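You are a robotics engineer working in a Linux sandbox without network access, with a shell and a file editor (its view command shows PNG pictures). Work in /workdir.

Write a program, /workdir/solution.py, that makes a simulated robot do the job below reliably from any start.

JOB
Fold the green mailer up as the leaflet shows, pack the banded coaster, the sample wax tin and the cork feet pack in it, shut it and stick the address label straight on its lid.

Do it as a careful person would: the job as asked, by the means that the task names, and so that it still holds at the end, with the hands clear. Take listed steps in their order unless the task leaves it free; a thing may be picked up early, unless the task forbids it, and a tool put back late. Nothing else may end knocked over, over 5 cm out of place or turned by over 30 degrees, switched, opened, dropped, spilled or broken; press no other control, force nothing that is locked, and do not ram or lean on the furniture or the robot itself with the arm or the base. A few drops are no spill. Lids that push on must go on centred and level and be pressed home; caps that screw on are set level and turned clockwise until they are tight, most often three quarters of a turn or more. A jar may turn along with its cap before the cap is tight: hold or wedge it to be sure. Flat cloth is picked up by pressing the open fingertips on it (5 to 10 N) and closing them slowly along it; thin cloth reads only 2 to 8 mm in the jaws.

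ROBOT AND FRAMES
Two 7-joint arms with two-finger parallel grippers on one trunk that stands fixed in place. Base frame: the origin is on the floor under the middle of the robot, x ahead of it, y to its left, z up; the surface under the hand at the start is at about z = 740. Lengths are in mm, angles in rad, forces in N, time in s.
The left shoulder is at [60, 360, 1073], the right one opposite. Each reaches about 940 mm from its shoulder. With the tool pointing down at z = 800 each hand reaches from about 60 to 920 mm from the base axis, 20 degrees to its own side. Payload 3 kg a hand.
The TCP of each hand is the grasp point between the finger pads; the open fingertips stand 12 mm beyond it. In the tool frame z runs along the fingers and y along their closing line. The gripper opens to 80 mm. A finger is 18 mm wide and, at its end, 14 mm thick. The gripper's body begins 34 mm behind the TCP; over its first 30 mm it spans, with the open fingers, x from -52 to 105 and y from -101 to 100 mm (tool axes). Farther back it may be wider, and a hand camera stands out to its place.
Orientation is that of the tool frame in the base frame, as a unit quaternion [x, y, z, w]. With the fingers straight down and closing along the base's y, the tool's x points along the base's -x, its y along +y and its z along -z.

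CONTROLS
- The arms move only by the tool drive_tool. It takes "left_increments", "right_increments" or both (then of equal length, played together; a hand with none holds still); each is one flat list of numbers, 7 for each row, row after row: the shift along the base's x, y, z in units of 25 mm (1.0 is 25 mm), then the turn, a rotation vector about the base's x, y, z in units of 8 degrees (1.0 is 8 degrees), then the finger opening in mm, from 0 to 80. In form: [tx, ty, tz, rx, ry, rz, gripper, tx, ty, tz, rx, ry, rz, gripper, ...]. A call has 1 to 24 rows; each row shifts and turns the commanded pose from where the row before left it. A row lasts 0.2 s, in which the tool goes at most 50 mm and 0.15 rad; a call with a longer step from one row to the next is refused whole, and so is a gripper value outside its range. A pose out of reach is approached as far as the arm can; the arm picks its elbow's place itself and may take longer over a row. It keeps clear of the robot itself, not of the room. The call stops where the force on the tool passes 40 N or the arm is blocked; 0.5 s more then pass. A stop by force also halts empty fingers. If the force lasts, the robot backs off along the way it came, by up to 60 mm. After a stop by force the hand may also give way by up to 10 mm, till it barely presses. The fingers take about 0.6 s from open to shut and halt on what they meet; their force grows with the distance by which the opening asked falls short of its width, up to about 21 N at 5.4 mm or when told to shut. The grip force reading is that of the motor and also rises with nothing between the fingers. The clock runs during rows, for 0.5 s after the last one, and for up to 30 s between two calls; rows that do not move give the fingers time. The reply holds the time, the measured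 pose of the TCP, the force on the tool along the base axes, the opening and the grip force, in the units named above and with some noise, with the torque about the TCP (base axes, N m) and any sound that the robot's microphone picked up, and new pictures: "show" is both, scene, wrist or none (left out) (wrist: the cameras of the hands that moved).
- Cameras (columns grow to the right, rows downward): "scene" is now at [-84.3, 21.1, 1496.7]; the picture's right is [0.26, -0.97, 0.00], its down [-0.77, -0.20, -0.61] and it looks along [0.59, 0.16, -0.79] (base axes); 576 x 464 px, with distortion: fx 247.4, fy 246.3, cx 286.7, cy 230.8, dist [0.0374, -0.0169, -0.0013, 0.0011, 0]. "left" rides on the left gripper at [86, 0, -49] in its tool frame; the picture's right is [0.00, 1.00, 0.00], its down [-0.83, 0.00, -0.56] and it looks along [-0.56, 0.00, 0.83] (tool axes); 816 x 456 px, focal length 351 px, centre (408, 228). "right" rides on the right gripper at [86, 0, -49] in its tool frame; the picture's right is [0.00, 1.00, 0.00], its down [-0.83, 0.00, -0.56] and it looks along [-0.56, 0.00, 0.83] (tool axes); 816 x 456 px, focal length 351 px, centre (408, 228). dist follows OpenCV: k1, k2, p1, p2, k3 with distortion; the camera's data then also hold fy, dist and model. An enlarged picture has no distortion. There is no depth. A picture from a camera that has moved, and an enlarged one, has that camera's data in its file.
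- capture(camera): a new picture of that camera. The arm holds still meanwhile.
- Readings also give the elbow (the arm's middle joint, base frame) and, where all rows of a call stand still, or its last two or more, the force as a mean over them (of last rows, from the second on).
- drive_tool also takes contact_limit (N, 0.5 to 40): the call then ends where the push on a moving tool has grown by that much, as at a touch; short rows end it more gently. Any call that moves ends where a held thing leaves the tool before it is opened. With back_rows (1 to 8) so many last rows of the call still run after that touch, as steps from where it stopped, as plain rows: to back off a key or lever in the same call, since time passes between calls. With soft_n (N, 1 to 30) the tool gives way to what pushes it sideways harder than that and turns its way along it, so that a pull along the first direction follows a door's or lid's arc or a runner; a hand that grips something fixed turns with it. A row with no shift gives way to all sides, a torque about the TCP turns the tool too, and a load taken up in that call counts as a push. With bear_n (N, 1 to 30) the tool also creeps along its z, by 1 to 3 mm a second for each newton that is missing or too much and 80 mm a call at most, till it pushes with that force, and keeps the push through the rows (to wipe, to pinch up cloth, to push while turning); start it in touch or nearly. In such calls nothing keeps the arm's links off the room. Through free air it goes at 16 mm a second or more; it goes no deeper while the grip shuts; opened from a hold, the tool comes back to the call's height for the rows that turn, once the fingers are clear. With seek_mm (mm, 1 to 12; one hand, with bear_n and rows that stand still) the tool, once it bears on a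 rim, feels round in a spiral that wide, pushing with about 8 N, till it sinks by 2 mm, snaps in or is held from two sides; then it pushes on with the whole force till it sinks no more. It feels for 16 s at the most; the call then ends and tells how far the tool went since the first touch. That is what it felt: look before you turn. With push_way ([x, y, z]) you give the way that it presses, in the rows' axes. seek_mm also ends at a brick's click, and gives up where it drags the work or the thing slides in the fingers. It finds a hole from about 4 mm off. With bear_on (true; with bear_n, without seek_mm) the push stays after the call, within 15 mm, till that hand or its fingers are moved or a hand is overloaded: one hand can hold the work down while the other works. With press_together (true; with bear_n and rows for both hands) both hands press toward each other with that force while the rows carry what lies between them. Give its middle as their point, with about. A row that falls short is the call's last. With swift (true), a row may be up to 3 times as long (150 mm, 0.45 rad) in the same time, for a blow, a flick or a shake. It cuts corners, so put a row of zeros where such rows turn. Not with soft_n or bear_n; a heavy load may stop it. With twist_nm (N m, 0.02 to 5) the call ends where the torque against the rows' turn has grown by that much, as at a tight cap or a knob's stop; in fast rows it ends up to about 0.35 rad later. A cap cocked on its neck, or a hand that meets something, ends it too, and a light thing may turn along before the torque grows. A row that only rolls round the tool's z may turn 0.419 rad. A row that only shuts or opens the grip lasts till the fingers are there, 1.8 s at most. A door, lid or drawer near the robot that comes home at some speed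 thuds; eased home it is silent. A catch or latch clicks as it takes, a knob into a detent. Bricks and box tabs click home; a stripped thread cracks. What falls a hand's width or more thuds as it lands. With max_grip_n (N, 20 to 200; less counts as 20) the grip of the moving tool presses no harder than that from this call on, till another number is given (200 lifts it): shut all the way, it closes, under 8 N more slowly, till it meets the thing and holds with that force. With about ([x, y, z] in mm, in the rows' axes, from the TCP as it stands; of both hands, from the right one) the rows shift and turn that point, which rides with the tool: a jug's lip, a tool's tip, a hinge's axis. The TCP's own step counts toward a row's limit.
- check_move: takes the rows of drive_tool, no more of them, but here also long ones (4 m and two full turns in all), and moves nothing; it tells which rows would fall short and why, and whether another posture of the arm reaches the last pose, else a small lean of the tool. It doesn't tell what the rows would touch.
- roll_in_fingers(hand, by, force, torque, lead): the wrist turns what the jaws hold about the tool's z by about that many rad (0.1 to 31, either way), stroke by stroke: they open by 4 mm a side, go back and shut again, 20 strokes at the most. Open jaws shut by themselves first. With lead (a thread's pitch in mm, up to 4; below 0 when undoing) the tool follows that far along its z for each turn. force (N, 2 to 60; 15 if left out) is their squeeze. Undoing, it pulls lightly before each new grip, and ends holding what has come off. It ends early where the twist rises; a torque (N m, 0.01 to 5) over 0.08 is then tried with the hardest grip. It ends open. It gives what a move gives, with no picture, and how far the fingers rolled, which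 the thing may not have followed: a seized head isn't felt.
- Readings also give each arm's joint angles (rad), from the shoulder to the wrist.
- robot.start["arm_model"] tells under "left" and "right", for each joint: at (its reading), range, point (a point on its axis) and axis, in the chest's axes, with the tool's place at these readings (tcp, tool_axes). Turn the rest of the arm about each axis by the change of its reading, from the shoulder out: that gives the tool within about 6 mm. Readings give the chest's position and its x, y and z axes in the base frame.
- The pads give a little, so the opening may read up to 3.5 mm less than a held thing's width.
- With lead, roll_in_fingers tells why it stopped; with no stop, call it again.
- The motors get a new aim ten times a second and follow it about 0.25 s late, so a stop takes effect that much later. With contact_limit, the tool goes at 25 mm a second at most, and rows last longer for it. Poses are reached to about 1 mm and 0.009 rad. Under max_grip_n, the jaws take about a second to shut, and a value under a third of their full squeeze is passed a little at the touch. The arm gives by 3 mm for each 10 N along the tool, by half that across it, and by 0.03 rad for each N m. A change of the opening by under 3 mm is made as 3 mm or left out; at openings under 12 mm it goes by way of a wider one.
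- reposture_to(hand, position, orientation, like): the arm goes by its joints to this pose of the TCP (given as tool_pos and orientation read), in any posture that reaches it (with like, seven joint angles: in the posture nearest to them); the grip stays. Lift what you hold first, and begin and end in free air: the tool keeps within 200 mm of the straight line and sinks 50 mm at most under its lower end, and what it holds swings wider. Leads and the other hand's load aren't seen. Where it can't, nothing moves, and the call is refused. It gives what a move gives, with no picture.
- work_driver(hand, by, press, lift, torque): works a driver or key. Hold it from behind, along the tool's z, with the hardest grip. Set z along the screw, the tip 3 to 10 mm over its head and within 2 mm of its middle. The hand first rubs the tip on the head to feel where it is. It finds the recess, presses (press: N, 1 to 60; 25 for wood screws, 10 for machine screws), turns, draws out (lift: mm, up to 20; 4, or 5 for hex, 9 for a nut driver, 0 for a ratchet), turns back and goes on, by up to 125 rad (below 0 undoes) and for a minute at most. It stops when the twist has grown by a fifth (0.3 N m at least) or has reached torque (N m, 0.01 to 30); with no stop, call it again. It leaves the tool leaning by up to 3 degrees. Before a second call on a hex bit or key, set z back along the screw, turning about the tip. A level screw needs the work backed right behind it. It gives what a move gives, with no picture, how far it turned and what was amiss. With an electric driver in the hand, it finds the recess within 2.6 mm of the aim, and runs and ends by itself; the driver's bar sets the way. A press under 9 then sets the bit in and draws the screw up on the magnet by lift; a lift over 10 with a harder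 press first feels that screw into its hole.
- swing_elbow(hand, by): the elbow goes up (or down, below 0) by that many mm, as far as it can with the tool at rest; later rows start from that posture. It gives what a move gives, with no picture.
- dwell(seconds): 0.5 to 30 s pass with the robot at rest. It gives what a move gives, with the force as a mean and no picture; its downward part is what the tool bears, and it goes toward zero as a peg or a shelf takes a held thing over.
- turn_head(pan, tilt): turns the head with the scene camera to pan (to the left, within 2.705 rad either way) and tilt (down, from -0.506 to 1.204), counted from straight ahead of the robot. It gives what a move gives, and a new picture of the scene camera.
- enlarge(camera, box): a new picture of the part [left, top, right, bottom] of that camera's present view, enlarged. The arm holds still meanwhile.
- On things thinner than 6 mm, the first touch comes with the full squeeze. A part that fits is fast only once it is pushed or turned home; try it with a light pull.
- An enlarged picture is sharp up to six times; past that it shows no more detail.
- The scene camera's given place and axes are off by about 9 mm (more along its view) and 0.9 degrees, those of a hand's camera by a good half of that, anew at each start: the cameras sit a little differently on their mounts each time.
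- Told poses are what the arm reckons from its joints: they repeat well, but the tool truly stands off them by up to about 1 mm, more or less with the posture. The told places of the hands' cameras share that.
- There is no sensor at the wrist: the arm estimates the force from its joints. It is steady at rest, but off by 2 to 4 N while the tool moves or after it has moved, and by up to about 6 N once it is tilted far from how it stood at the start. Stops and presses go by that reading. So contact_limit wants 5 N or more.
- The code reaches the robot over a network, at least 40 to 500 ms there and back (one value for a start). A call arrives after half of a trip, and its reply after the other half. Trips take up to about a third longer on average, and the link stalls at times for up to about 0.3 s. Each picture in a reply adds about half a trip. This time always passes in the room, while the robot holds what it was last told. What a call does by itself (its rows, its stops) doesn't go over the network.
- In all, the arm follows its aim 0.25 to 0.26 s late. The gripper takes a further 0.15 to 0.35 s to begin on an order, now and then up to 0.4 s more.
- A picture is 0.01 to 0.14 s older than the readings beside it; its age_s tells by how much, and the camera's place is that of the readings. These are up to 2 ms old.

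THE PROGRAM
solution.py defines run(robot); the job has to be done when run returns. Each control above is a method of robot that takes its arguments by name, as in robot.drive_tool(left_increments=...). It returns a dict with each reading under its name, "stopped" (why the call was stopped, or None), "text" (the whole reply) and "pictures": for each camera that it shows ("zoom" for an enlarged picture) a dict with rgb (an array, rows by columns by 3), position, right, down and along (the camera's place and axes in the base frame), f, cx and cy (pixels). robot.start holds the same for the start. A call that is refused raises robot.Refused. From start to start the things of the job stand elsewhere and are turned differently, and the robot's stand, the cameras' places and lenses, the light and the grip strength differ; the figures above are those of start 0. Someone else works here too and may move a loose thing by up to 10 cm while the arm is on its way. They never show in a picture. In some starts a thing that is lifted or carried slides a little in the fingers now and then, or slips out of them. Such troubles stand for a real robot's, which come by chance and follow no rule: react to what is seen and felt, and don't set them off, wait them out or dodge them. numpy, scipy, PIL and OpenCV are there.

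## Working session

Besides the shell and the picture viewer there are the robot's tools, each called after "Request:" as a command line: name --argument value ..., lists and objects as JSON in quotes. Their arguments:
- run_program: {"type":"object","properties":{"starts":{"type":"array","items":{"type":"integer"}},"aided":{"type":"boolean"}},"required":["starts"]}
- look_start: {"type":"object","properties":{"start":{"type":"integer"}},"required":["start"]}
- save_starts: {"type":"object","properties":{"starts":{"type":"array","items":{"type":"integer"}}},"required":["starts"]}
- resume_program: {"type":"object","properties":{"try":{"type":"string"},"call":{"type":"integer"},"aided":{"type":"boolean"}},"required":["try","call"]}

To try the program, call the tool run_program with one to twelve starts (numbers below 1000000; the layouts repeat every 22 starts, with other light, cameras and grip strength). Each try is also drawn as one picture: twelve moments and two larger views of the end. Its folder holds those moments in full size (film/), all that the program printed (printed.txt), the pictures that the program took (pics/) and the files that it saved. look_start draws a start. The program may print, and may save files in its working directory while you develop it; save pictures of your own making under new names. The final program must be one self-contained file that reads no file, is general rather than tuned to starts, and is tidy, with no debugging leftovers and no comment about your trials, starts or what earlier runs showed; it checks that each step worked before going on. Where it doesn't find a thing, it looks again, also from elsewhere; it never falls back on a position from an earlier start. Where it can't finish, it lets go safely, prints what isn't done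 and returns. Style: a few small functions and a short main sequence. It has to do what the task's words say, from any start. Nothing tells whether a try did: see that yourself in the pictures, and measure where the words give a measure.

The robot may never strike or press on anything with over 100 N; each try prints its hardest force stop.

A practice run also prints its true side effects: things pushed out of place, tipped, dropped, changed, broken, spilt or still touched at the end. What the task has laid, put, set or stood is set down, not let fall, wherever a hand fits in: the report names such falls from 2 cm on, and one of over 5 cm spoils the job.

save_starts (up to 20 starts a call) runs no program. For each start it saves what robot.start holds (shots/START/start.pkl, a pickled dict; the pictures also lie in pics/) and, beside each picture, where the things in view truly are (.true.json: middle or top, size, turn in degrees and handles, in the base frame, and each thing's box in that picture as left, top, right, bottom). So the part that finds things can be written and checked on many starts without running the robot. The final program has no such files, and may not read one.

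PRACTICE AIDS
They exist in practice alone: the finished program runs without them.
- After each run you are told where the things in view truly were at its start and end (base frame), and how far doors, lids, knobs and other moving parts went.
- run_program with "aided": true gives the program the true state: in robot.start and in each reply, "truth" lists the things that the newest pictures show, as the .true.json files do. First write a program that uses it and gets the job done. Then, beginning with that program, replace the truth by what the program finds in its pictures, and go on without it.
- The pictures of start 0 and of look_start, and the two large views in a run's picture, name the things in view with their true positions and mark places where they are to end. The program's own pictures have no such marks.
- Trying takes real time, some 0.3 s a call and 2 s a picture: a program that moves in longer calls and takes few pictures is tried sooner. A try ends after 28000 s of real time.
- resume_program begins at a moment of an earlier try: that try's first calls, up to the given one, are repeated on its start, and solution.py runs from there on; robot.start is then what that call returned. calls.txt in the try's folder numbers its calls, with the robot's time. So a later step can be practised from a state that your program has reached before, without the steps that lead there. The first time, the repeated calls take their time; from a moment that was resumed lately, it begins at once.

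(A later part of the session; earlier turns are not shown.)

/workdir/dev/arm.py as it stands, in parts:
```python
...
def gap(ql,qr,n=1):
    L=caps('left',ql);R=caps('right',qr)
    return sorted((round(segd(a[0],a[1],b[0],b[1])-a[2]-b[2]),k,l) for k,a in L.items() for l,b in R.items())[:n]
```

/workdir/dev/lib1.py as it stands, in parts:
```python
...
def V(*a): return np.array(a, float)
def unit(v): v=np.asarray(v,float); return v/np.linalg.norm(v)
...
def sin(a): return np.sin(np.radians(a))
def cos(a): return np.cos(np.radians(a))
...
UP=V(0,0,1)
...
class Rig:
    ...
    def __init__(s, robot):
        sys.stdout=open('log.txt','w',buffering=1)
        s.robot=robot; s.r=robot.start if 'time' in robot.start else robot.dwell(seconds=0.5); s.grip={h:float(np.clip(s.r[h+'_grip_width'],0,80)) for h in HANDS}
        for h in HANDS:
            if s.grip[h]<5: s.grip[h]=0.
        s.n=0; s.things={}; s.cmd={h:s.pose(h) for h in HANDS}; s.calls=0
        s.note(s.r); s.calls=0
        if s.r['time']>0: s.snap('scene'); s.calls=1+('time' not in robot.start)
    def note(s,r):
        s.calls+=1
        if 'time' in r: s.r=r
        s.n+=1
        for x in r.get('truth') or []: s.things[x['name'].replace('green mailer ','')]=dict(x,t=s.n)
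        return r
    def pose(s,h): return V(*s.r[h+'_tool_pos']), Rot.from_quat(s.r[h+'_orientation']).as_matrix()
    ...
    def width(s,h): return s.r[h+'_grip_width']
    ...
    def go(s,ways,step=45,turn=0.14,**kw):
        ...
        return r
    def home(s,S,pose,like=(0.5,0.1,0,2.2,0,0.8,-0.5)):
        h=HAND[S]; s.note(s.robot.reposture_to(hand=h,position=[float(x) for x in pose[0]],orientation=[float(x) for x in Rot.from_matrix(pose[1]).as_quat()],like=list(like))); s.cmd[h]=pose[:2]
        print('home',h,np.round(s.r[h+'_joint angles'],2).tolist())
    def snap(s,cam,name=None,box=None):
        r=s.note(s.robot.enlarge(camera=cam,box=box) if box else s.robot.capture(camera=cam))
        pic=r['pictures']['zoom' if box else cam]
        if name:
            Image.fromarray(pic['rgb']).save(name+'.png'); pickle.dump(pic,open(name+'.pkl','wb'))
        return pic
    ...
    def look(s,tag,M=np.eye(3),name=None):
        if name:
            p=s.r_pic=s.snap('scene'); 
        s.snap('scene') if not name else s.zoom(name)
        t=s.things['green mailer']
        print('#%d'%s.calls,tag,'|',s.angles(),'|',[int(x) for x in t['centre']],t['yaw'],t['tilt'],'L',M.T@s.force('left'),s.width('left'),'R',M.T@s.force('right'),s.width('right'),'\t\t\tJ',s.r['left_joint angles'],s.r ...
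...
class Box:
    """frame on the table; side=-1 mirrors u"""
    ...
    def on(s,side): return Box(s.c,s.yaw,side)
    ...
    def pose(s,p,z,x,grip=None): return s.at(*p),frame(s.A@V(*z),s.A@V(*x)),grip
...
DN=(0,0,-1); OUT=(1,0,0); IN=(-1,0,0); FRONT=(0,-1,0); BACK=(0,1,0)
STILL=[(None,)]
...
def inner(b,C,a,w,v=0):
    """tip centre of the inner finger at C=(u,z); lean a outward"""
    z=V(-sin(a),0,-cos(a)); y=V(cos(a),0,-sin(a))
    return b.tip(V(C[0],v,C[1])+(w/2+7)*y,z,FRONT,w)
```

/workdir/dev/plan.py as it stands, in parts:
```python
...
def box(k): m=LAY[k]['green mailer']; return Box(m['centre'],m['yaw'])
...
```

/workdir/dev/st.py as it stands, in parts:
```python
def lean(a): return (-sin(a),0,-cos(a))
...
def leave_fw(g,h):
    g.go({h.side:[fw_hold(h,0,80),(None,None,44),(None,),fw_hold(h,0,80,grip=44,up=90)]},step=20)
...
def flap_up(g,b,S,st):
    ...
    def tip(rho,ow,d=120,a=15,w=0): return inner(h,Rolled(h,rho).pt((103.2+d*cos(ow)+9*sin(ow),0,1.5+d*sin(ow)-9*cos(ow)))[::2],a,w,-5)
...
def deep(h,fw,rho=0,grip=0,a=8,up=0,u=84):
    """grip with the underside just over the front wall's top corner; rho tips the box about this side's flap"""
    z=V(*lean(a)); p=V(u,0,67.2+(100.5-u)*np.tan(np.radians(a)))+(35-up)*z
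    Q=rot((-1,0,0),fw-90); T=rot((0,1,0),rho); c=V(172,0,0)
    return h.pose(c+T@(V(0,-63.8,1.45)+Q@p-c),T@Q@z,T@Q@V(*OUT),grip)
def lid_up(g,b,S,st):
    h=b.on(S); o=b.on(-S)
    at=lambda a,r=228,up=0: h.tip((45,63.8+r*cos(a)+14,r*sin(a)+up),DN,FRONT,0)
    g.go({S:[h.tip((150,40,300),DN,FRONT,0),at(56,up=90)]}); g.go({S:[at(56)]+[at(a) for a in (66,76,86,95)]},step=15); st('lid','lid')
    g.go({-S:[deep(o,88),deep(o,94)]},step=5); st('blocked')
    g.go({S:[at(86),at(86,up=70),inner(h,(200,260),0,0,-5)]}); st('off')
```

```bash
cd /workdir; cat dev/st.py; echo ------; cat dev/j2.py; echo -----; cat dev/arm.py; echo ----; cat dev/mk.sh dev/last.sh
```

```text
def lean(a): return (-sin(a),0,-cos(a))
def fw_hold(h,rho=0,fw=88,u=72,a=20,grip=0,up=0):
    Q=rot((-1,0,0),fw-90); z=Q@V(*lean(a))
    return Rolled(h,rho).pose(V(u,-63.8,1.45)+Q@V(0,0,54)-up*z,z,Q@V(*OUT),grip)
def take_fw(g,h):
    g.go({h.side:[fw_hold(h,0,78,grip=50,up=90)]}); g.go({h.side:[fw_hold(h,0,78,grip=50),fw_hold(h,0,78,grip=0)]},step=20)
    g.go({h.side:[fw_hold(h,0,88)]},step=5)
def leave_fw(g,h):
    g.go({h.side:[fw_hold(h,0,80),(None,None,44),(None,),fw_hold(h,0,80,grip=44,up=90)]},step=20)
def park(h): return h.pose((240,-30,260),DN,(1,-1,0))
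def ears(g,b,S,st):
    h=b.on(S)
    F=lambda th,r=45,up=0: earpose(h,88,th,42,r,0,0,30,-1,14,up)
    g.go({S:[F(-12,38,100)]}); g.go({S:[F(-12,38)]+[F(t) for t in (15,40,65,90,115,135,149)]},step=12); st('F149'); g.note(g.robot.dwell(seconds=4))
    g.go({S:[F(t) for t in (120,90,65)]+[F(65,up=90)]},step=20); st('rel')
    B=lambda th,psi,a,bk,r,up=0,wall=72: earpose(h,wall,th,36,r,a,bk,psi,1,15,up)
    p=B(-25,0,27,-15,52,wall=66); out=lambda du,dz=0: (p[0]+h.A@V(du,0,dz),p[1],0)
    g.go({S:[h.pose((215,20,150),lean(27),OUT),out(55,60),out(55)]}); g.go({S:[out(20)]},step=12); st('behind','behind')
    for a in ((0,0,27,-15,52),(30,10,27,-15,52),(60,35,22,-12,50),(90,55,15,-8,48),(120,60,15,-5,46),(138,60,15,-5,46),(152,60,15,-5,46)):
        g.go({S:[B(*a)]},step=12); st(a[0])
    g.note(g.robot.dwell(seconds=4))
    g.go({S:[B(t,60,15,-5,46) for t in (130,100,65)]+[B(65,60,15,-5,46,100)]},step=20); st('rel','ears')
def flap_up(g,b,S,st):
    h=b.on(S); o=b.on(-S)
    def hold(rho): return deep(o,94,rho)
    def Tipped(o,rho):
        p,R,w=fw_hold(o,0,88); Q=rot(h.A@V(0,-1,0)*S,rho); c=h.at(-172,0,0); return c+Q@(p-c),Q@R,w
    g.go({S:[inner(h,(265,190),8,0,-5)]})
    g.go({-S:[hold(r) for r in (8,16,24)]},step=8); st('rolled','rolled')
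    def tip(rho,ow,d=120,a=15,w=0): return inner(h,Rolled(h,rho).pt((103.2+d*cos(ow)+9*sin(ow),0,1.5+d*sin(ow)-9*cos(ow)))[::2],a,w,-5)
    g.go({S:[inner(h,(235,140),15,0,-5)]},step=15); st('by')
    for rho,ow in ((24,5),(22,20),(16,35),(8,50),(0,65),(0,80),(0,90)):
        g.go({S:[tip(rho,ow)],-S:[hold(rho)]},step=12); st((rho,ow),'s%d'%ow if ow in (90,) else None)
def deep(h,fw,rho=0,grip=0,a=8,up=0,u=84):
    """grip with the underside just over the front wall's top corner; rho tips the box about this side's flap"""
    z=V(*lean(a)); p=V(u,0,67.2+(100.5-u)*np.tan(np.radians(a)))+(35-up)*z
    Q=rot((-1,0,0),fw-90); T=rot((0,1,0),rho); c=V(172,0,0)
    return h.pose(c+T@(V(0,-63.8,1.45)+Q@p-c),T@Q@z,T@Q@V(*OUT),grip)
def lid_up(g,b,S,st):
    h=b.on(S); o=b.on(-S)
    at=lambda a,r=228,up=0: h.tip((45,63.8+r*cos(a)+14,r*sin(a)+up),DN,FRONT,0)
    g.go({S:[h.tip((150,40,300),DN,FRONT,0),at(56,up=90)]}); g.go({S:[at(56)]+[at(a) for a in (66,76,86,95)]},step=15); st('lid','lid')
    g.go({-S:[deep(o,88),deep(o,94)]},step=5); st('blocked')
    g.go({S:[at(86),at(86,up=70),inner(h,(200,260),0,0,-5)]}); st('off')
------
def main(g):
    b=Box((413,83),-99); M=b.M; S=1; h=b.on(S); o=b.on(-S)
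    def st(tag,name=None): g.look(tag,M,name)
    g.home(1,inner(h,(235,220),0,0),(0.5,0.1,0,2.2,0,0.8,0.6))
    for hand,by in (('left',-60),('right',-60)):
        print(g.r[hand+'_elbow']); g.note(g.robot.swing_elbow(hand=hand,by=by)); print(g.r[hand+'_elbow'],g.r[hand+'_joint angles'],g.r['time'])
    g.go({-S:[fw_hold(o,0,76),(None,None,16),(None,),deep(o,76,grip=16,up=20),deep(o,76,grip=16),deep(o,76)]+STILL*3},step=8); st('deep')
    lid_up(g,b,S,st)
    flap_up(g,b,S,st)
    def roll(phi,a,w): return inner(h,(100-48*sin(phi)+5*cos(phi),72+48*cos(phi)+5*sin(phi)),a,w,-5)
    for a in ((25,20,40),(50,20,70),(75,20,70),(95,15,66),(115,8,58),(130,0,52)):
        g.go({S:[roll(*a)]},step=10); st(a[0],'p130' if a[0]==130 else None)
    for w in (36,24,16):
        g.go({S:[h.tip((107-w/2,-5,30),DN,FRONT,w)]},step=5); st('w%d'%w)
-----
import numpy as np,pickle
from scipy.spatial.transform import Rotation as Rot
AM=pickle.load(open('/workdir/shots/1/start.pkl','rb'))['arm_model']
def _rot(a,t):
    K=np.array([[0,-a[2],a[1]],[a[2],0,-a[0]],[-a[1],a[0],0]]); return np.eye(3)+np.sin(t)*K+(1-np.cos(t))*K@K
MOD={h:dict(at=np.array(m['at']),P=np.array(m['point'])+[0,0,1073],A=np.array(m['axis'])/np.linalg.norm(m['axis'],axis=1)[:,None],tcp=np.array(m['tcp'])+[0,0,1073],T=Rot.from_matrix(np.array(m['tool_axes']).T).as_matrix(),rng=np.array(m['range'])) for h,m in AM.items()}
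def fk(h,q):
    m=MOD[h]; R=np.eye(3); t=np.zeros(3); P=[];A=[]
    for p,a,d in zip(m['P'],m['A'],np.array(q)-m['at']):
        P.append(R@p+t); A.append(R@a); Q=_rot(a,d); t=t+R@(p-Q@p); R=R@Q
    return np.array(P),np.array(A),R@m['tcp']+t,R@m['T']
def ik(h,p,R,q0=None,j3=0.07):
    q=np.array([0.6,0.3,j3,2.1,0,0.8,-0.8] if q0 is None else q0,float); m=MOD[h]
    for it in range(100):
        P,A,t,T=fk(h,q); e=np.r_[(p-t)/300,Rot.from_matrix(R@T.T).as_rotvec(),0.05*(j3-q[2])]
        J=np.vstack([np.cross(A,t-P).T/300,A.T,0.05*np.eye(7)[2]])
        d=J.T@np.linalg.solve(J@J.T+1e-4*np.eye(7),e); q=np.clip(q+d*min(1,0.3/max(1e-9,abs(d).max())),*m['rng'].T)
        if abs(d).max()<1e-4: break
    return q,np.linalg.norm(e[:6])*300
def caps(h,q):
    P,A,t,T=fk(h,q); x,y,z=T.T; f=A[4]*(1 if h=='right' else -1); s=A[5]*(1 if h=='right' else -1); w=P[4]
    return {'elbow':(P[3]-60*A[3],P[3]+60*A[3],60),'fore':(w-310*f,w-210*f,60),'bulge':(w-200*f+80*s,w-20*f+80*s,28),'wrist':(w-10*s,w+70*s,50),
      'l6':(w,t-207*z,45),'l7':(t-270*z,t-130*z,44),'body':(t-70*z-72*y,t-70*z+72*y,33),'cam':(t-68*z+30*x,t-68*z+91*x,20),'fing':(t-15*z-40*y,t-15*z+40*y,18)}
def segd(a,b,c,d):
    t=np.linspace(0,1,13)[:,None]; p=a+(b-a)*t; e=d-c; s=np.clip((p-c)@e/(e@e),0,1)[:,None]; return np.linalg.norm(p-c-s*e,axis=1).min()
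def gap(ql,qr,n=1):
    L=caps('left',ql);R=caps('right',qr)
    return sorted((round(segd(a[0],a[1],b[0],b[1])-a[2]-b[2]),k,l) for k,a in L.items() for l,b in R.items())[:n]
----
#!/bin/bash
# usage: mk.sh files...
cat "$@" > /workdir/solution.py
#!/bin/bash
for d in $(ls -d /workdir/runs/* | tail -${1:-1}); do echo $d; cut -f1 $d/log.txt | cut -c1-${2:-220}; done
```

```bash
cd /workdir; for f in f3 g1 h1 j1 geo plan; do echo "--- $f"; cat dev/$f.py; done; ls runs | tail -5; ls runs/056*
```

```text
--- f3
FH=V(0,-63.8,1.45); BH=V(0,63.8,1.45)
def wall_grip(b,u,incl,tilt=0,grip=0,dv=0,dz=0):
    hinge=BH-127.6*along(tilt)+V(u,dv,dz)
    return b.pose(hinge-52*along(incl),along(incl),OUT,grip)
def main(g):
    b=true_box(g); S=1; H=-1; M=b.M; U=45
    g.go({H:[b.on(H).pose((300,0,270),DN,FRONT)]})
    def edge(phi,press,incl=87,dz=0.8,d=0):
        z=along(incl); n=V(0,sin(incl),cos(incl)); E=BH-(194-press)*along(phi)+V(U,0,dz)
        return b.pose(E+(d-12)*z+35*n,z,OUT,70)
    g.go({S:[edge(0,-6,dz=150)]}); g.go({S:[edge(0,-6,dz=20)]})
    h=b.on(H); z=rot(UP,-45)@along(120); x=V(-1,-1,0)
    g.go({H:[h.tip((220,160,200),DN,FRONT),h.tip((20,170,80),z,x),h.tip((0,150,20),z,x)]}); g.go({H:[h.tip((0,150,9),z,x)]},step=4)
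    g.go({H:STILL*3},bear_n=27,bear_on=True,push_way=[0,0,-1])
    def st(tag,name=None): g.look(tag,M,name)
    g.go({S:[edge(0,-6)]},step=4)
    g.go({S:STILL*3},bear_n=6,push_way=[0,0,-1])
    p=1
    while p<12:
        g.go({S:[edge(0,p)]},step=1.5,bear_n=6,push_way=[0,0,-1])
        if g.width('right')>70.75: break
        p+=1.2
    st('push %.1f'%p); p+=1
    for a in (1.5,5,10,16,22,28,34,40,45):
        g.go({S:[edge(a,p)]},step=6); st('%g %.1f'%(a,p))
        if g.width('right')<70.12: return
        p+=np.clip((71.0-g.width('right'))*2,-1,1.5)
    pass
    for a in (38,30,25):
        g.go({S:[edge(a,p-4)]},step=11); st(a)
    g.go({S:[edge(25,-25)]},step=11); st('rel','rel')
--- g1
FH=V(0,-63.8,1.45); BH=V(0,63.8,1.45)
def wall_grip(b,u,incl,tilt=0,grip=0,dv=0,dz=0):
    hinge=BH-127.6*along(tilt)+V(u,dv,dz)
    return b.pose(hinge-59*along(incl),along(incl),OUT,grip)
def main(g):
    b=true_box(g); S=1; H=-1; M=b.M; U=45
    def edge(phi,press,incl=87,dz=0,d=0,o=70):
        z=along(incl); n=V(0,sin(incl),cos(incl)); E=BH-(194-press)*along(phi)+V(U,0,dz)
        return b.pose(E+(d-12)*z+o/2*n,z,OUT,o)
    h=b.on(H); z=rot(UP,-45)@along(120); x=V(-1,-1,0)
    def st(tag,name=None): g.look(tag,M,name)
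    g.go({S:[edge(16,-25,70),edge(8,-20,70,d=19),edge(8,-3,70,d=19)]},step=15); st('under')
    g.go({S:[edge(a,a/15,70-a/6,d=19) for a in (15,25,35,45)]},step=11); st(45)
    g.go({S:[edge(45,3,60,d=19,o=40)]},step=5); st('o40')
    g.go({S:[wall_grip(b,U,58,47,40)]},step=5); st('in')
    g.go({S:[(None,None,0)]}); st('grip','grip'); print(g.r['right_grasp_force'])
    g.go({H:[h.tip((20,170,80),z,x),h.tip((280,150,260),DN,FRONT)]}); st('H off','off')
    for t in (55,65,75,85,95,105):
        g.go({S:[wall_grip(b,U,t+11,t,dv=-(t-47)*0.8,dz=-1.5)]},step=11); st(t,'t%d'%t if t in (75,105) else None); print('   ',M.T@V(*g.r['right_moment'])*100)
--- h1
FH=V(0,-63.8,1.45); BH=V(0,63.8,1.45)
def wall_grip(b,u,incl,tilt=0,grip=0,dv=0,dz=0):
    hinge=BH-127.6*along(tilt)+V(u,dv,dz)
    return b.pose(hinge-57*along(incl),along(incl),OUT,grip)
def main(g):
    b=Box((412,84),-99); S=1; H=-1; M=b.M; U=45; h=b.on(H); z=rot(UP,-45)@along(120); x=V(-1,-1,0)
    def st(tag,name=None):
        g.look(tag,M,name); t=g.things.get('back wall'); print('    back hinge',M.T@(V(*t['pivot'])-b.c),g.n-t['t'],'off',M.T@(g.pose('right')[0]-g.cmd['right'][0]))
    down=dict(bear_n=8,push_way=[0,0,-1])
    g.go({S:[wall_grip(b,U,64,60,dv=2),wall_grip(b,U,72,72,dv=2)]},step=11); st(72)
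    g.go({S:STILL*3},**down); st('pin')
    g.go({H:[h.tip((30,175,80),z,x),h.tip((280,150,260),DN,FRONT)]}); st('H off')
    for t,i in ((85,85),(100,95),(115,105)):
        g.go({S:[wall_grip(b,U,i,t,dv=2)]},step=8,**down); st((t,i))
    for t,i,dv in ((130,108,0),(145,108,-10),(157,110,-25),(166,112,-35),(172,115,-40)):
        g.go({S:[wall_grip(b,U,i,t,dv=dv)]},step=11); st((t,i),'t%d'%t if t in (145,172) else None)
    g.note(g.robot.dwell(seconds=3)); st('held')
    for t,i,dv in ((157,110,-25),(140,108,-5),(122,105,5),(110,100,5)):
        g.go({S:[wall_grip(b,U,i,t,dv=dv,dz=3)]},step=11); st((t,i))
    g.go({S:STILL*3},**down); st('pin')
    for t,i in ((97,95),(85,88),(72,85)):
        g.go({S:[wall_grip(b,U,i,t,dv=5,dz=3)]},step=6,**down); st((t,i))
    for t,i in ((55,85),(35,88),(15,90),(0,90)):
        g.go({S:[wall_grip(b,U,i,t,dz=3)]},step=11); st(t,'t%d'%t if t in (0,55) else None)
--- j1
def main(g):
    b=Box((412,82),-99); M=b.M
    def st(tag,name=None): g.look(tag,M,name)
    g.go({-1:[park(b.on(-1))]})
    g.go({1:[(None,None,44),(None,),b.pose((45,-64,160),DN,OUT),park(b)]}); st('free')
    b=true_box(g)
    take_fw(g,b.on(-1)); st('held'); b=true_box(g)
    ears(g,b,1,st)
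    b=true_box(g); print(b.c,b.yaw)
    flap_up(g,b,1,st)
--- geo
exec(open('/workdir/dev/plan.py').read())
def fill(poly,step=5):
    P=np.array(poly,float); pts=[]
    for a,b in zip(P,np.roll(P,-1,0)):
        n=int(np.linalg.norm(b-a)/3)+1; pts+=[a+(b-a)*k/n for k in range(n)]
    c=P.astype(np.float32)
    pts+=[(x,y) for x in np.arange(P[:,0].min(),P[:,0].max(),step) for y in np.arange(P[:,1].min(),P[:,1].max(),step) if cv2.pointPolygonTest(c,(x,y),False)>0]
    return np.c_[np.array(pts),np.full(len(pts),1.45)]
def rect(u0,u1,v0,v1): return [(u0,v0),(u1,v0),(u1,v1),(u0,v1)]
# name: parent, pivot, axis, outline
PAN={'base':(None,None,None,rect(-103,103,-63.8,63.8)),
 'FW':('base',(0,-63.8),(-1,0),rect(-100.5,100.5,-130.2,-63.8)),'BW':('base',(0,63.8),(1,0),rect(-100.5,100.5,63.8,131.7)),
 'L':('BW',(0,131.7),(1,0),rect(-92.3,92.3,131.7,256.1)),'T':('L',(0,256.1),(1,0),[(-87.5,256),(87.5,256),(87.5,298),(80,312),(66,317.5),(-66,317.5),(-80,312),(-87.5,298)])}
for s,k in ((1,'R'),(-1,'L')):
    m=lambda P:[(s*u,v) for u,v in P]; ear=[(99.8,67.5),(157,67.5),(159.8,70.5),(159.8,113),(135,126),(99.8,128.5)]
    PAN[k+'FE']=('FW',(s*99.8,0),(0,-s),m([(u,-v) for u,v in ear])); PAN[k+'BE']=('BW',(s*99.8,0),(0,-s),m(ear))
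    PAN[k+'OW']=('base',(s*103.2,0),(0,-s),m(rect(103.2,170.2,-65.5,65.5))); PAN[k+'WT']=(k+'OW',(s*170.2,0),(0,-s),m(rect(170.2,177.2,-61.5,61.5)))
    PAN[k+'IW']=(k+'WT',(s*177.2,0),(0,-s),m([(177.2,-61.5),(243.5,-58.5),(243.5,58.5),(177.2,61.5)]))
    PAN[k+'W']=('L',(s*92.2,0),(0,-s),m([(92.2,134),(105,137),(120,146),(135,163),(150,188),(150,229),(92.2,250)]))
PTS={k:fill(p[3]) for k,p in PAN.items()}
def xf(k,A):
    par,piv,ax,_=PAN[k]
    if par is None: return np.eye(3),np.zeros(3)
    R,t=xf(par,A); Q=rot((*ax,0),A.get(k,0)); p=V(*piv,1.45); return R@Q,t+R@(p-Q@p)
def card(A): return {k:PTS[k]@xf(k,A)[0].T+xf(k,A)[1] for k in PAN}
def parts(w):
    B={'f+':(-9,9,w/2,w/2+14,-10,12),'f-':(-9,9,-w/2-14,-w/2,-10,12),'F+':(-10,10,w/2,w/2+24,-36,-10),'F-':(-10,10,-w/2-24,-w/2,-36,-10),
       'body':(-23,23,-101,101,-60,-35),'Body':(-31,31,-101,101,-103,-60),'block':(-53,-30,-17,17,-86,-47),'cam':(30,110,-15,15,-88,-49)}
    return B
def sdf(P,pose):
    L=(P-pose[0])@pose[1]; out={}
    for k,b in parts(pose[2] or 0).items():
        b=np.array(b,float); d=np.maximum(b[::2]-L,L-b[1::2]); out[k]=np.linalg.norm(np.maximum(d,0),axis=1)+np.minimum(d.max(1),0)
    d=np.c_[np.hypot(L[:,0],L[:,1])-44,np.maximum(L[:,2]+103,-270-L[:,2])]; out['l7']=np.linalg.norm(np.maximum(d,0),axis=1)+np.minimum(d.max(1),0)
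    return out
def near(A,pose,lim=8,skip=()):
    """pose in the box frame"""
    out=[]
    for k,P in card(A).items():
        if k in skip: continue
        d=min((v.min()-1.45,n) for n,v in sdf(P,pose).items())
        if d[0]<lim: out.append('%s/%s %.0f'%(k,d[1],d[0]))
    return out
def corners(pose):
    return np.array([pose[0]+pose[1]@V(x,y,z) for b in parts(pose[2] or 0).values() for x in b[:2] for y in b[2:4] for z in b[4:]])
O=Box((0,0),0); O.c=V(0,0,0)
def solid(t,tent=False):
    a,b,c=t['size']; R=rot(UP,t['yaw']); z0,z1=t['foot_top_z']
    g=np.array([(x,y,z) for x in np.linspace(-a/2,a/2,int(a/10)+2) for y in np.linspace(-b/2,b/2,int(b/10)+2) for z in np.linspace(0,z1-z0,int((z1-z0)/10)+2)])
    if tent: g=g[abs(abs(g[:,1])-(b/2)*(1-g[:,2]/c))<6]
    return g@R.T+V(*t['centre'][:2],z0)
def clutter(k):
    T=LAY[k]; C={}
    if 'mailer leaflet' not in T:
        c=box(k).at(*{0:(257,-10),2:(172,150),3:(257,120),4:(232,180),5:(177,110),6:(157,190),7:(212,60),9:(210,185),10:(192,105),11:(227,210)}[k],0)+V(96,-210,0)
        T['mailer leaflet']=dict(centre=c,size=[420,193,265],yaw=-90,foot_top_z=[740,1005])
    C['leaf']=solid(T['mailer leaflet'],True)
    if 'coaster stand' in T: s=T['coaster stand']; C['coas']=np.r_[solid(s),solid(dict(s,size=[16,96,99],foot_top_z=[740,839]))]
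    for n in ('sample wax tin','cork feet pack'):
        if n in T: C[n[:4]]=solid(T[n])
    for n,t in T.items():
        if 'feeder' in n: C['feed']=solid(t)
    if 'address label' in T: C['label']=solid(dict(T['address label'],size=[110,140,75],foot_top_z=[740,816]))
    return C
CL=[clutter(k) for k in range(12)]
def room(h,f,tag=''):
    """f(box)->pose; least distance of the hand and wrist to the clutter, per layout"""
    out=[]
    for k in range(12):
        pose=f(box(k)); q,e=sol(h,pose); K=caps(h,q); best=(999,'')
        for n,P in CL[k].items():
            best=min(best,(min(v.min() for v in sdf(P,pose).values()),n))
            for c in ('fore','bulge','wrist','l6'):
                a,b,r=K[c]; s=np.clip((P-a)@(b-a)/((b-a)@(b-a)),0,1)[:,None]; best=min(best,(np.linalg.norm(P-a-s*(b-a),axis=1).min()-r,n+c[0].upper()))
        out.append('%d%s%s'%(best[0],best[1] if best[0]<25 else '','!'*int(e>2)))
    print(tag,' '.join(out))
def ori(a,b,psi):
    z=-unit(V(np.tan(np.radians(a)),np.tan(np.radians(b)),1)); return z,V(cos(psi),-sin(psi),0)   # psi 0: camera outward, 90: toward the robot
def shifted(b,du,dv): return Box(b.at(du,dv,0),b.yaw)
--- plan
import sys,json,glob
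sys.path.insert(0,'/workdir/dev')
from arm import *
exec(open('/workdir/dev/lib1.py').read())
LAY=[]
for k in range(12):
    T={}
    for f in glob.glob(f'/workdir/shots/{k}/pics/*.true.json'):
        for t in json.load(open(f))['things']: T[t['name']]=t
    LAY.append(T)
def box(k): m=LAY[k]['green mailer']; return Box(m['centre'],m['yaw'])
def sol(h,pose):
    q=np.array([0.6,0.3,0.07,2.1,0,0.8,-0.8]); best=None
    for j7 in (-0.8,-2.4,0.8):
        q[6]=j7; r=ik(h,pose[0],pose[1],q)
        if best is None or r[1]<best[1]: best=r
        if r[1]<1: break
    return best
def pair(f,tag='',lays=range(12)):
    out=[]
    for k in lays:
        l,r=f(box(k)); ql,el=sol('left',l); qr,er=sol('right',r); g=gap(ql,qr)[0]
        out.append('%d%s%s'%(g[0],'' if g[0]>30 else g[1][0]+g[2][0],'' if max(el,er)<2 else '!L'*int(el>2)+'!R'*int(er>2)))
    print(tag,' '.join(out))
052_start1
053_start1
054_start1
055_start1
056_start1
calls.txt
film
film.png
log.txt
pics
printed.txt
solution.py
z01.png
z02.png
```

View /workdir/start0/pics/000_scene.png

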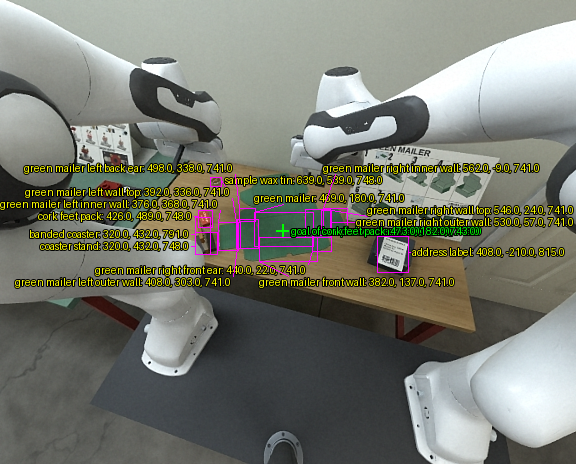

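```bash
cd /workdir; cat runs/055*/log.txt | cut -c1-330; echo; cat runs/056*/log.txt | cut -c1-330; tail -5 runs/052*/calls.txt | cut -c1-200; ls runs/052*
```

```text
home right [0.09, -0.42, 0.51, 2.74, 0.28, 0.8, 0.52]
#4 deep | BW=66 FW=75 LBE=83 LFE=89 RFE=86 RLW=1 | [414, 85, 742] -99.0 0 L [-1.3 -0.6 -1.1] 2.6 R [-1.7  0.9  1.2] 0.0 			J [0.813, 0.333, -0.098, 2.555, 2.581, 0.035, -3.599] [0.093, -0.424, 0.51, 2.74, 0.279, 0.798, 0.522]
#8 lid | FW=76 LBE=83 LFE=89 L=3 RLW=1 | [413, 84, 742] -99.0 0 L [-0.6 -1.6  0. ] 2.6 R [0.  1.  1.7] 0.0 			J [0.81, 0.333, -0.096, 2.555, 2.576, 0.035, -3.597] [0.157, 0.178, 0.627, 2.135, -0.141, 0.867, 1.025]
NOTE 9 ['left hand out of reach, approached as far as the arm can: row 2 (row 2: the arm would meet the other arm; short by 2.0 mm and 0.052 rad)']
JOINTS [-0.014, 0.459, 0.744, 2.557, 1.934, -0.244, -3.042] [0.157, 0.18, 0.627, 2.133, -0.141, 0.869, 1.025]
#11 ABORT | BW=92 FW=85 LBE=83 LFE=89 L=3 RLW=1 | [413, 85, 742] -99.0 0 L [-2.8  0.9  2.7] 2.6 R [1.1 1.  3.1] 0.0 			J [-0.014, 0.459, 0.744, 2.557, 1.934, -0.244, -3.042] [0.157, 0.18, 0.627, 2.133, -0.141, 0.869, 1.025]

home right [0.09, -0.42, 0.51, 2.74, 0.28, 0.8, 0.52]
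[193.1, 308.9, 1367.1]
[50.0, 138.9, 1313.0] [1.981, 0.63, -1.262, 2.744, 1.728, 0.845, -2.524] 362.4
[-8.0, -325.9, 1391.0]
[-72.7, -204.1, 1327.0] [-0.496, -0.763, 1.101, 2.69, 0.799, 1.03, 0.134] 364.0
#6 deep | BW=67 FW=75 LBE=83 LFE=89 LLW=-1 RBE=81 RFE=86 RLW=1 | [413, 85, 741] -99.0 0 L [0.2 0.  0.4] 2.6 R [-0.1  0.6  1. ] 0.0 			J [2.086, 0.757, -1.1, 2.747, 2.061, 0.588, -2.599] [-0.494, -0.761, 1.101, 2.69, 0.798, 1.028, 0.134]
#10 lid | BW=92 FW=76 LBE=83 LFE=89 LLW=-1 L=3 RFE=86 RLW=1 | [413, 85, 742] -99.0 0 L [-0.2  0.5  1.2] 2.6 R [-0.   0.2  0.9] 0.0 			J [2.086, 0.756, -1.1, 2.747, 2.058, 0.588, -2.597] [-1.101, -0.607, 1.758, 2.094, 0.703, 1.044, 0.449]
NOTE 11 ['left hand out of reach, approached as far as the arm can: row 3 (row 3: the arm would meet the other arm; short by 3.0 mm and 0.105 rad)']
JOINTS [1.97, 0.709, -1.133, 2.7, 1.648, 0.7, -2.356] [-1.103, -0.607, 1.758, 2.093, 0.702, 1.045, 0.449]
#13 ABORT | BW=92 FW=88 LBE=83 LFE=89 L=3 RBE=81 RFE=86 RLW=1 | [413, 84, 742] -99.0 0 L [-1.1  1.4  0.6] 2.6 R [0.1 1.  1.2] 0.0 			J [1.97, 0.709, -1.133, 2.7, 1.648, 0.7, -2.356] [-1.103, -0.607, 1.758, 2.093, 0.702, 1.045, 0.449]
234 354.4 s capture
235 354.6 s enlarge
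236 356.1 s drive_tool
237 356.2 s capture
238 356.4 s enlarge
calls.txt
film
film.png
log.txt
pics
printed.txt
solution.py
z01.png
z02.png
z03.png
```

View /workdir/runs/056_start1/z01.png

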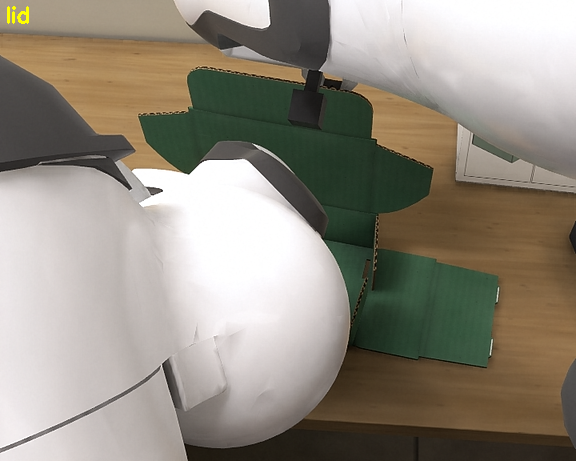

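```bash
cd /workdir; cat > dev/kin.py <<'EOF'
class Arm:
    def __init__(s,start,S):
        m=start['arm_model'][HAND[S]]; c=V(*start['chest position']); A=np.array(start['chest axes']).T; s.S=S
        s.at=V(*m['at']); s.P=np.array(m['point'])@A.T+c; s.A=np.array([unit(A@a) for a in m['axis']]); s.lo,s.hi=np.array(m['range']).T
        s.tcp=A@m['tcp']+c; s.T=Rot.from_matrix(A@np.array(m['tool_axes']).T).as_matrix()
    def fk(s,q):
        R=np.eye(3); t=np.zeros(3); P=[]; A=[]
        for p,a,Q in zip(s.P,s.A,Rot.from_rotvec(s.A*(q-s.at)[:,None]).as_matrix()):
            P.append(R@p+t); A.append(R@a); t=t+R@(p-Q@p); R=R@Q
        return np.array(P),np.array(A),R@s.tcp+t,R@s.T
    def swivel(s,P):
        n=unit(P[5]-P[1]); out=unit(np.cross(n,UP))*s.S; e=P[3]-P[1]
        return np.arctan2(e@out,e@np.cross(out,n)*s.S),n
    def ik(s,p,R,q,swivel=None,n=60):
        q=np.array(q,float)
        for _ in range(n):
            P,A,t,T=s.fk(q); e=np.r_[(p-t)/300,Rot.from_matrix(R@T.T).as_rotvec()]; J=np.vstack([np.cross(A,t-P).T/300,A.T])
            if swivel is not None:
                a,ax=s.swivel(P); e=np.r_[e,0.1*(np.radians(swivel)-a)]; J=np.vstack([J,0.1*s.S*np.r_[A[:3]@ax,0,0,0,0]])
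            d=J.T@np.linalg.solve(J@J.T+1e-4*np.eye(len(e)),e); q=np.clip(q+d*min(1,0.3/max(1e-9,abs(d).max())),s.lo,s.hi)
            if abs(d).max()<1e-3: break
        return q,np.linalg.norm(e)*300
    def posture(s,p,R,swivel):
        best=None
        for q0 in ((-0.4,0.6,1.0,2.2,-0.5,1,-0.8),(1.2,-0.6,-0.6,2.5,-0.4,1,-0.8)):
            for j7 in (-2.4,0.6):
                q=np.array(q0)*V(s.S,1,s.S,1,s.S,1,1); q[6]=j7; q,e=s.ik(p,R,q,swivel)
                cost=e+max(abs(q[0]),abs(q[2]))+abs(q[4])
                if best is None or cost<best[0]: best=cost,q,e
        return best[1:]
EOF
cat > /tmp/t1.py <<'EOF'
exec(open('/workdir/dev/plan.py').read()); exec(open('/workdir/dev/kin.py').read()); exec(open('/workdir/dev/st.py').read())
st=pickle.load(open('/workdir/shots/1/start.pkl','rb')); print([k for k in st if 'chest' in k])
AR={S:Arm(st,S) for S in (1,-1)}
print(AR[1].P,AR[1].lo,AR[1].hi,AR[-1].lo,AR[-1].hi)
np.set_printoptions(precision=2)
for k in (1,0,10):
  b=box(k); h=b.on(1); o=b.on(-1)
  for sw in (0,25,50):
    at=h.tip((75,63.8,228),lean(15),FRONT,0)
    ql,el=AR[-1].posture(*deep(o,94)[:2],sw); qr,er=AR[1].posture(*at[:2],sw)
    print(k,sw,ql,round(el),qr,round(er),gap(ql,qr),AR[-1].fk(ql)[0][3].round())
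EOF
python3 /tmp/t1.py
```

```text
['chest position', 'chest axes']
[[  59.9 -360.  1073. ]
 [  59.9 -360.  1073. ]
 [ 185.3 -305.7 1357.9]
 [ 250.7 -270.1 1322.3]
 [ 597.2  -87.8 1291.3]
 [ 597.2  -87.8 1291.3]
 [ 674.8  -46.2 1184.3]] [-2.9 -1.7 -2.9  0.1 -2.9 -0.6 -3.6] [2.9 1.7 2.9 3.  2.9 3.1 2.1] [-2.9 -1.7 -2.9  0.1 -2.9 -0.6 -3.6] [2.9 1.7 2.9 3.  2.9 3.1 2.1]
1 0 [ 0.65  0.25  0.    2.75  0.85  0.21 -1.92] 0 [0.41 0.02 0.29 2.36 0.3  0.58 0.62] 0 [(72, 'wrist', 'cam')] [ 186.  265. 1359.]
1 25 [-0.71  0.54  0.9   2.72 -1.09  0.31 -0.51] 0 [-0.83  0.43  1.52  2.36 -0.44  0.61  1.15] 0 [(103, 'l7', 'body')] [ 258.  444. 1319.]
1 50 [-1.04  0.93  1.15  2.67 -1.45  0.7  -0.33] 0 [-0.83  0.85  1.58  2.3  -0.96  0.86  1.48] 0 [(103, 'l7', 'body')] [ 263.  557. 1236.]
0 0 [ 0.56  0.25 -0.    2.75  1.19  0.14 -1.74] 0 [0.73 0.53 0.   1.58 0.3  0.98 0.11] 0 [(72, 'bulge', 'wrist')] [ 195.  276. 1358.]
0 25 [-0.89  0.54  0.88  2.73 -1.35  0.26  0.15] 0 [ 0.14  0.67  0.74  1.58 -0.22  0.97  0.41] 0 [(103, 'l7', 'body')] [ 241.  481. 1316.]
0 50 [-1.23  0.92  1.14  2.71 -1.59  0.66  0.21] 0 [-0.13  0.96  1.19  1.55 -0.7   1.1   0.66] 0 [(103, 'l7', 'body')] [ 221.  592. 1237.]
10 0 [ 0.72  0.52 -0.    2.25  0.44  0.31 -0.94] 0 [ 0.36  0.35  0.    1.85  0.32  0.96 -0.14] 0 [(103, 'l7', 'body')] [ 232.  209. 1307.]
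10 25 [-0.11  0.7   0.69  2.22 -0.77  0.4  -0.09] 0 [-0.47  0.54  0.94  1.85 -0.21  0.94  0.2 ] 0 [(103, 'l7', 'body')] [ 317.  335. 1273.]
10 50 [-0.46  1.04  1.05  2.16 -1.27  0.73  0.18] 0 [-0.71  0.89  1.32  1.82 -0.69  1.09  0.48] 0 [(103, 'l7', 'body')] [ 355.  425. 1198.]
```

```bash
cd /workdir; python3 - <<'EOF'
s=open('dev/lib1.py').read()
a=s.index("    def home(s,S,pose"); b=s.index("    def snap(")
s=s[:a]+'''    def home(s,S,pose,swivel=45):
        h=HAND[S]; q,e=s.arms[S].posture(pose[0],pose[1],swivel)
        s.note(s.robot.reposture_to(hand=h,position=[float(x) for x in pose[0]],orientation=[float(x) for x in Rot.from_matrix(pose[1]).as_quat()],like=[float(x) for x in q])); s.cmd[h]=pose[:2]
        print('home',h,q.round(2).tolist(),round(e),np.round(s.r[h+'_joint angles'],2).tolist())
    def swivels(s): return [round(np.degrees(a.swivel(a.fk(V(*s.r[HAND[S]+'_joint angles']))[0])[0])) for S,a in s.arms.items()]
'''+s[b:]
s=s.replace("        s.note(s.r); s.calls=0\n","        s.note(s.r); s.calls=0\n        st=dict(s.r,arm_model=robot.start.get('arm_model') or ARM_MODEL); s.arms={S:Arm(st,S) for S in (-1,1)}\n")
s=s.replace("s.width('right'),'\\t\\t\\tJ'","s.width('right'),'sw',s.swivels(),'\\t\\t\\tJ'")
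import pickle
am=pickle.load(open('shots/1/start.pkl','rb'))['arm_model']
s+='\nARM_MODEL=%r\n'%am+open('dev/kin.py').read()
open('dev/lib1.py','w').write(s)
s=open('dev/st.py').read()
s=s.replace("at=lambda a,r=228,up=0: h.tip((45,63.8+r*cos(a)+14,r*sin(a)+up),DN,FRONT,0)","at=lambda a,r=228,up=0: h.tip((62,63.8+r*cos(a)+14,r*sin(a)+up),lean(10),FRONT,0)")
open('dev/st.py','w').write(s)
EOF
cat > dev/j2.py <<'EOF'
def main(g):
    b=Box((413,83),-99); M=b.M; S=1; h=b.on(S); o=b.on(-S)
    def st(tag,name=None): g.look(tag,M,name)
    g.home(1,inner(h,(235,260),0,0))
    leave_fw(g,o); g.home(-1,deep(o,76,up=190))
    g.go({-S:[deep(o,76,grip=40,up=80)]}); g.go({-S:[deep(o,76,grip=40),deep(o,76)]+STILL*3},step=15); st('deep')
    lid_up(g,b,S,st)
    flap_up(g,b,S,st)
    def roll(phi,a,w): return inner(h,(100-48*sin(phi)+5*cos(phi),72+48*cos(phi)+5*sin(phi)),a,w,-5)
    for a in ((25,20,40),(50,20,70),(75,20,70),(95,15,66),(115,8,58),(130,0,52)):
        g.go({S:[roll(*a)]},step=10); st(a[0],'p130' if a[0]==130 else None)
    for w in (36,24,16):
        g.go({S:[h.tip((107-w/2,-5,30),DN,FRONT,w)]},step=5); st('w%d'%w,'w16' if w==16 else None)
EOF
dev/mk.sh dev/lib1.py dev/st.py dev/j2.py; python3 -c "exec(open('solution.py').read())"
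```

```text
(no output)
```

Request:
resume_program --try "052_start1" --call 233 --aided true

```text
start 1: the program ran to its end; ended at 413 s after 56 calls; force stops 3, the hardest at 46 N; side effects: pk box front is still touched; pk box right side is still touched; pk box right inner is still touched; picture: runs/057_start1/film.png
truly, at the start (base frame, mm): green mailer middle [410.0, 85.0, 741.0], turned -99.0 degrees; banded coaster middle [322.0, 318.0, 791.0], turned -90.0 degrees; green mailer inside top [414.0, 84.0, 743.0], turned -99.0 degrees; sample wax tin middle [341.0, 425.0, 748.0], turned -175.0 degrees; cork feet pack middle [503.0, 432.0, 748.0], turned 126.0 degrees; address label middle [426.0, -325.0, 815.0], turned -77.0 degrees; green mailer left inner wall middle [443.0, 292.0, 741.0], turned to 0.0 degrees (shut 90.0, open 0.0); green mailer left wall top middle [437.0, 257.0, 741.0], turned to 0.0 degrees (shut 90.0, open 0.0); coaster stand middle [322.0, 318.0, 748.0], turned -80.0 degrees; green mailer tuck flap middle [693.0, 40.0, 741.0], turned to -0.0 degrees (shut 90.0, open 0.0); green mailer right lid wing middle [584.0, -61.0, 741.0], turned to 0.0 degrees (shut 90.0, open 0.0); green mailer left outer wall middle [432.0, 220.0, 741.0], turned to 0.0 degrees (shut 90.0, open 0.0); green mailer lid middle [601.0, 55.0, 741.0], turned to -0.0 degrees (shut 90.0, open 0.0); green mailer left front ear middle [335.0, 227.0, 741.0], turned to -0.0 degrees (shut 90.0, open 0.0); green mailer left back ear middle [525.0, 197.0, 741.0], turned to 0.0 degrees (shut 90.0, open 0.0); mailer leaflet middle [650.0, -335.0, 873.0], turned -94.0 degrees
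truly, at the end (base frame, mm): green mailer middle [415.0, 83.0, 742.0], turned -99.0 degrees; banded coaster middle [322.0, 318.0, 791.0], turned -90.0 degrees; green mailer inside top [419.0, 82.0, 743.0], turned -99.0 degrees; sample wax tin middle [341.0, 425.0, 748.0], turned -175.0 degrees; cork feet pack middle [503.0, 432.0, 748.0], turned 126.0 degrees; address label middle [426.0, -325.0, 815.0], turned -77.0 degrees; green mailer right inner wall middle [403.0, 7.0, 794.0], turned to 110.6 degrees (shut 90.0, open 0.0); green mailer right wall top middle [399.0, -19.0, 812.0], turned to 19.4 degrees (shut 90.0, open 0.0); green mailer right outer wall middle [399.0, -20.0, 775.0], turned to 89.6 degrees (shut 90.0, open 0.0); green mailer left front ear middle [396.0, 187.0, 773.0], turned to 88.4 degrees (shut 90.0, open 0.0); green mailer right front ear middle [366.0, -11.0, 773.0], turned to 89.6 degrees (shut 90.0, open 0.0); green mailer right back ear middle [444.0, -23.0, 780.0], turned to 89.4 degrees (shut 90.0, open 0.0); green mailer front wall middle [353.0, 92.0, 775.0], turned to 91.5 degrees (shut 90.0, open 0.0); green mailer left outer wall middle [436.0, 218.0, 742.0], turned to 0.5 degrees (shut 90.0, open 0.0); green mailer left back ear middle [475.0, 178.0, 780.0], turned to 82.8 degrees (shut 90.0, open 0.0); green mailer left wall top middle [442.0, 254.0, 742.0], turned to 1.0 degrees (shut 90.0, open 0.0)
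truly, parts that move: green mailer left inner wall turns from 90 (shut) to 0 (open) degrees: 0 at the start, 0 to 5.3 on the way, 3.9 at the end; green mailer left wall top turns from 90 (shut) to 0 (open) degrees: 0 at the start, 0 to 6.1 on the way, 1 at the end; green mailer tuck flap turns from 90 (shut) to 0 (open) degrees: -0 at the start, -0 to -0 on the way, 0 at the end; green mailer right lid wing turns from 90 (shut) to 0 (open) degrees: 0 at the start, 0 to 0.8 on the way, 0.8 at the end; green mailer left outer wall turns from 90 (shut) to 0 (open) degrees: 0 at the start, 0 to 12.6 on the way, 0.5 at the end; green mailer lid turns from 90 (shut) to 0 (open) degrees: -0 at the start, -0.3 to 3.8 on the way, 3.8 at the end; green mailer left front ear turns from 90 (shut) to 0 (open) degrees: -0 at the start, -0 to 88.8 on the way, 88.4 at the end; green mailer left back ear turns from 90 (shut) to 0 (open) degrees: 0 at the start, 0 to 83.2 on the way, 82.8 at the end
```

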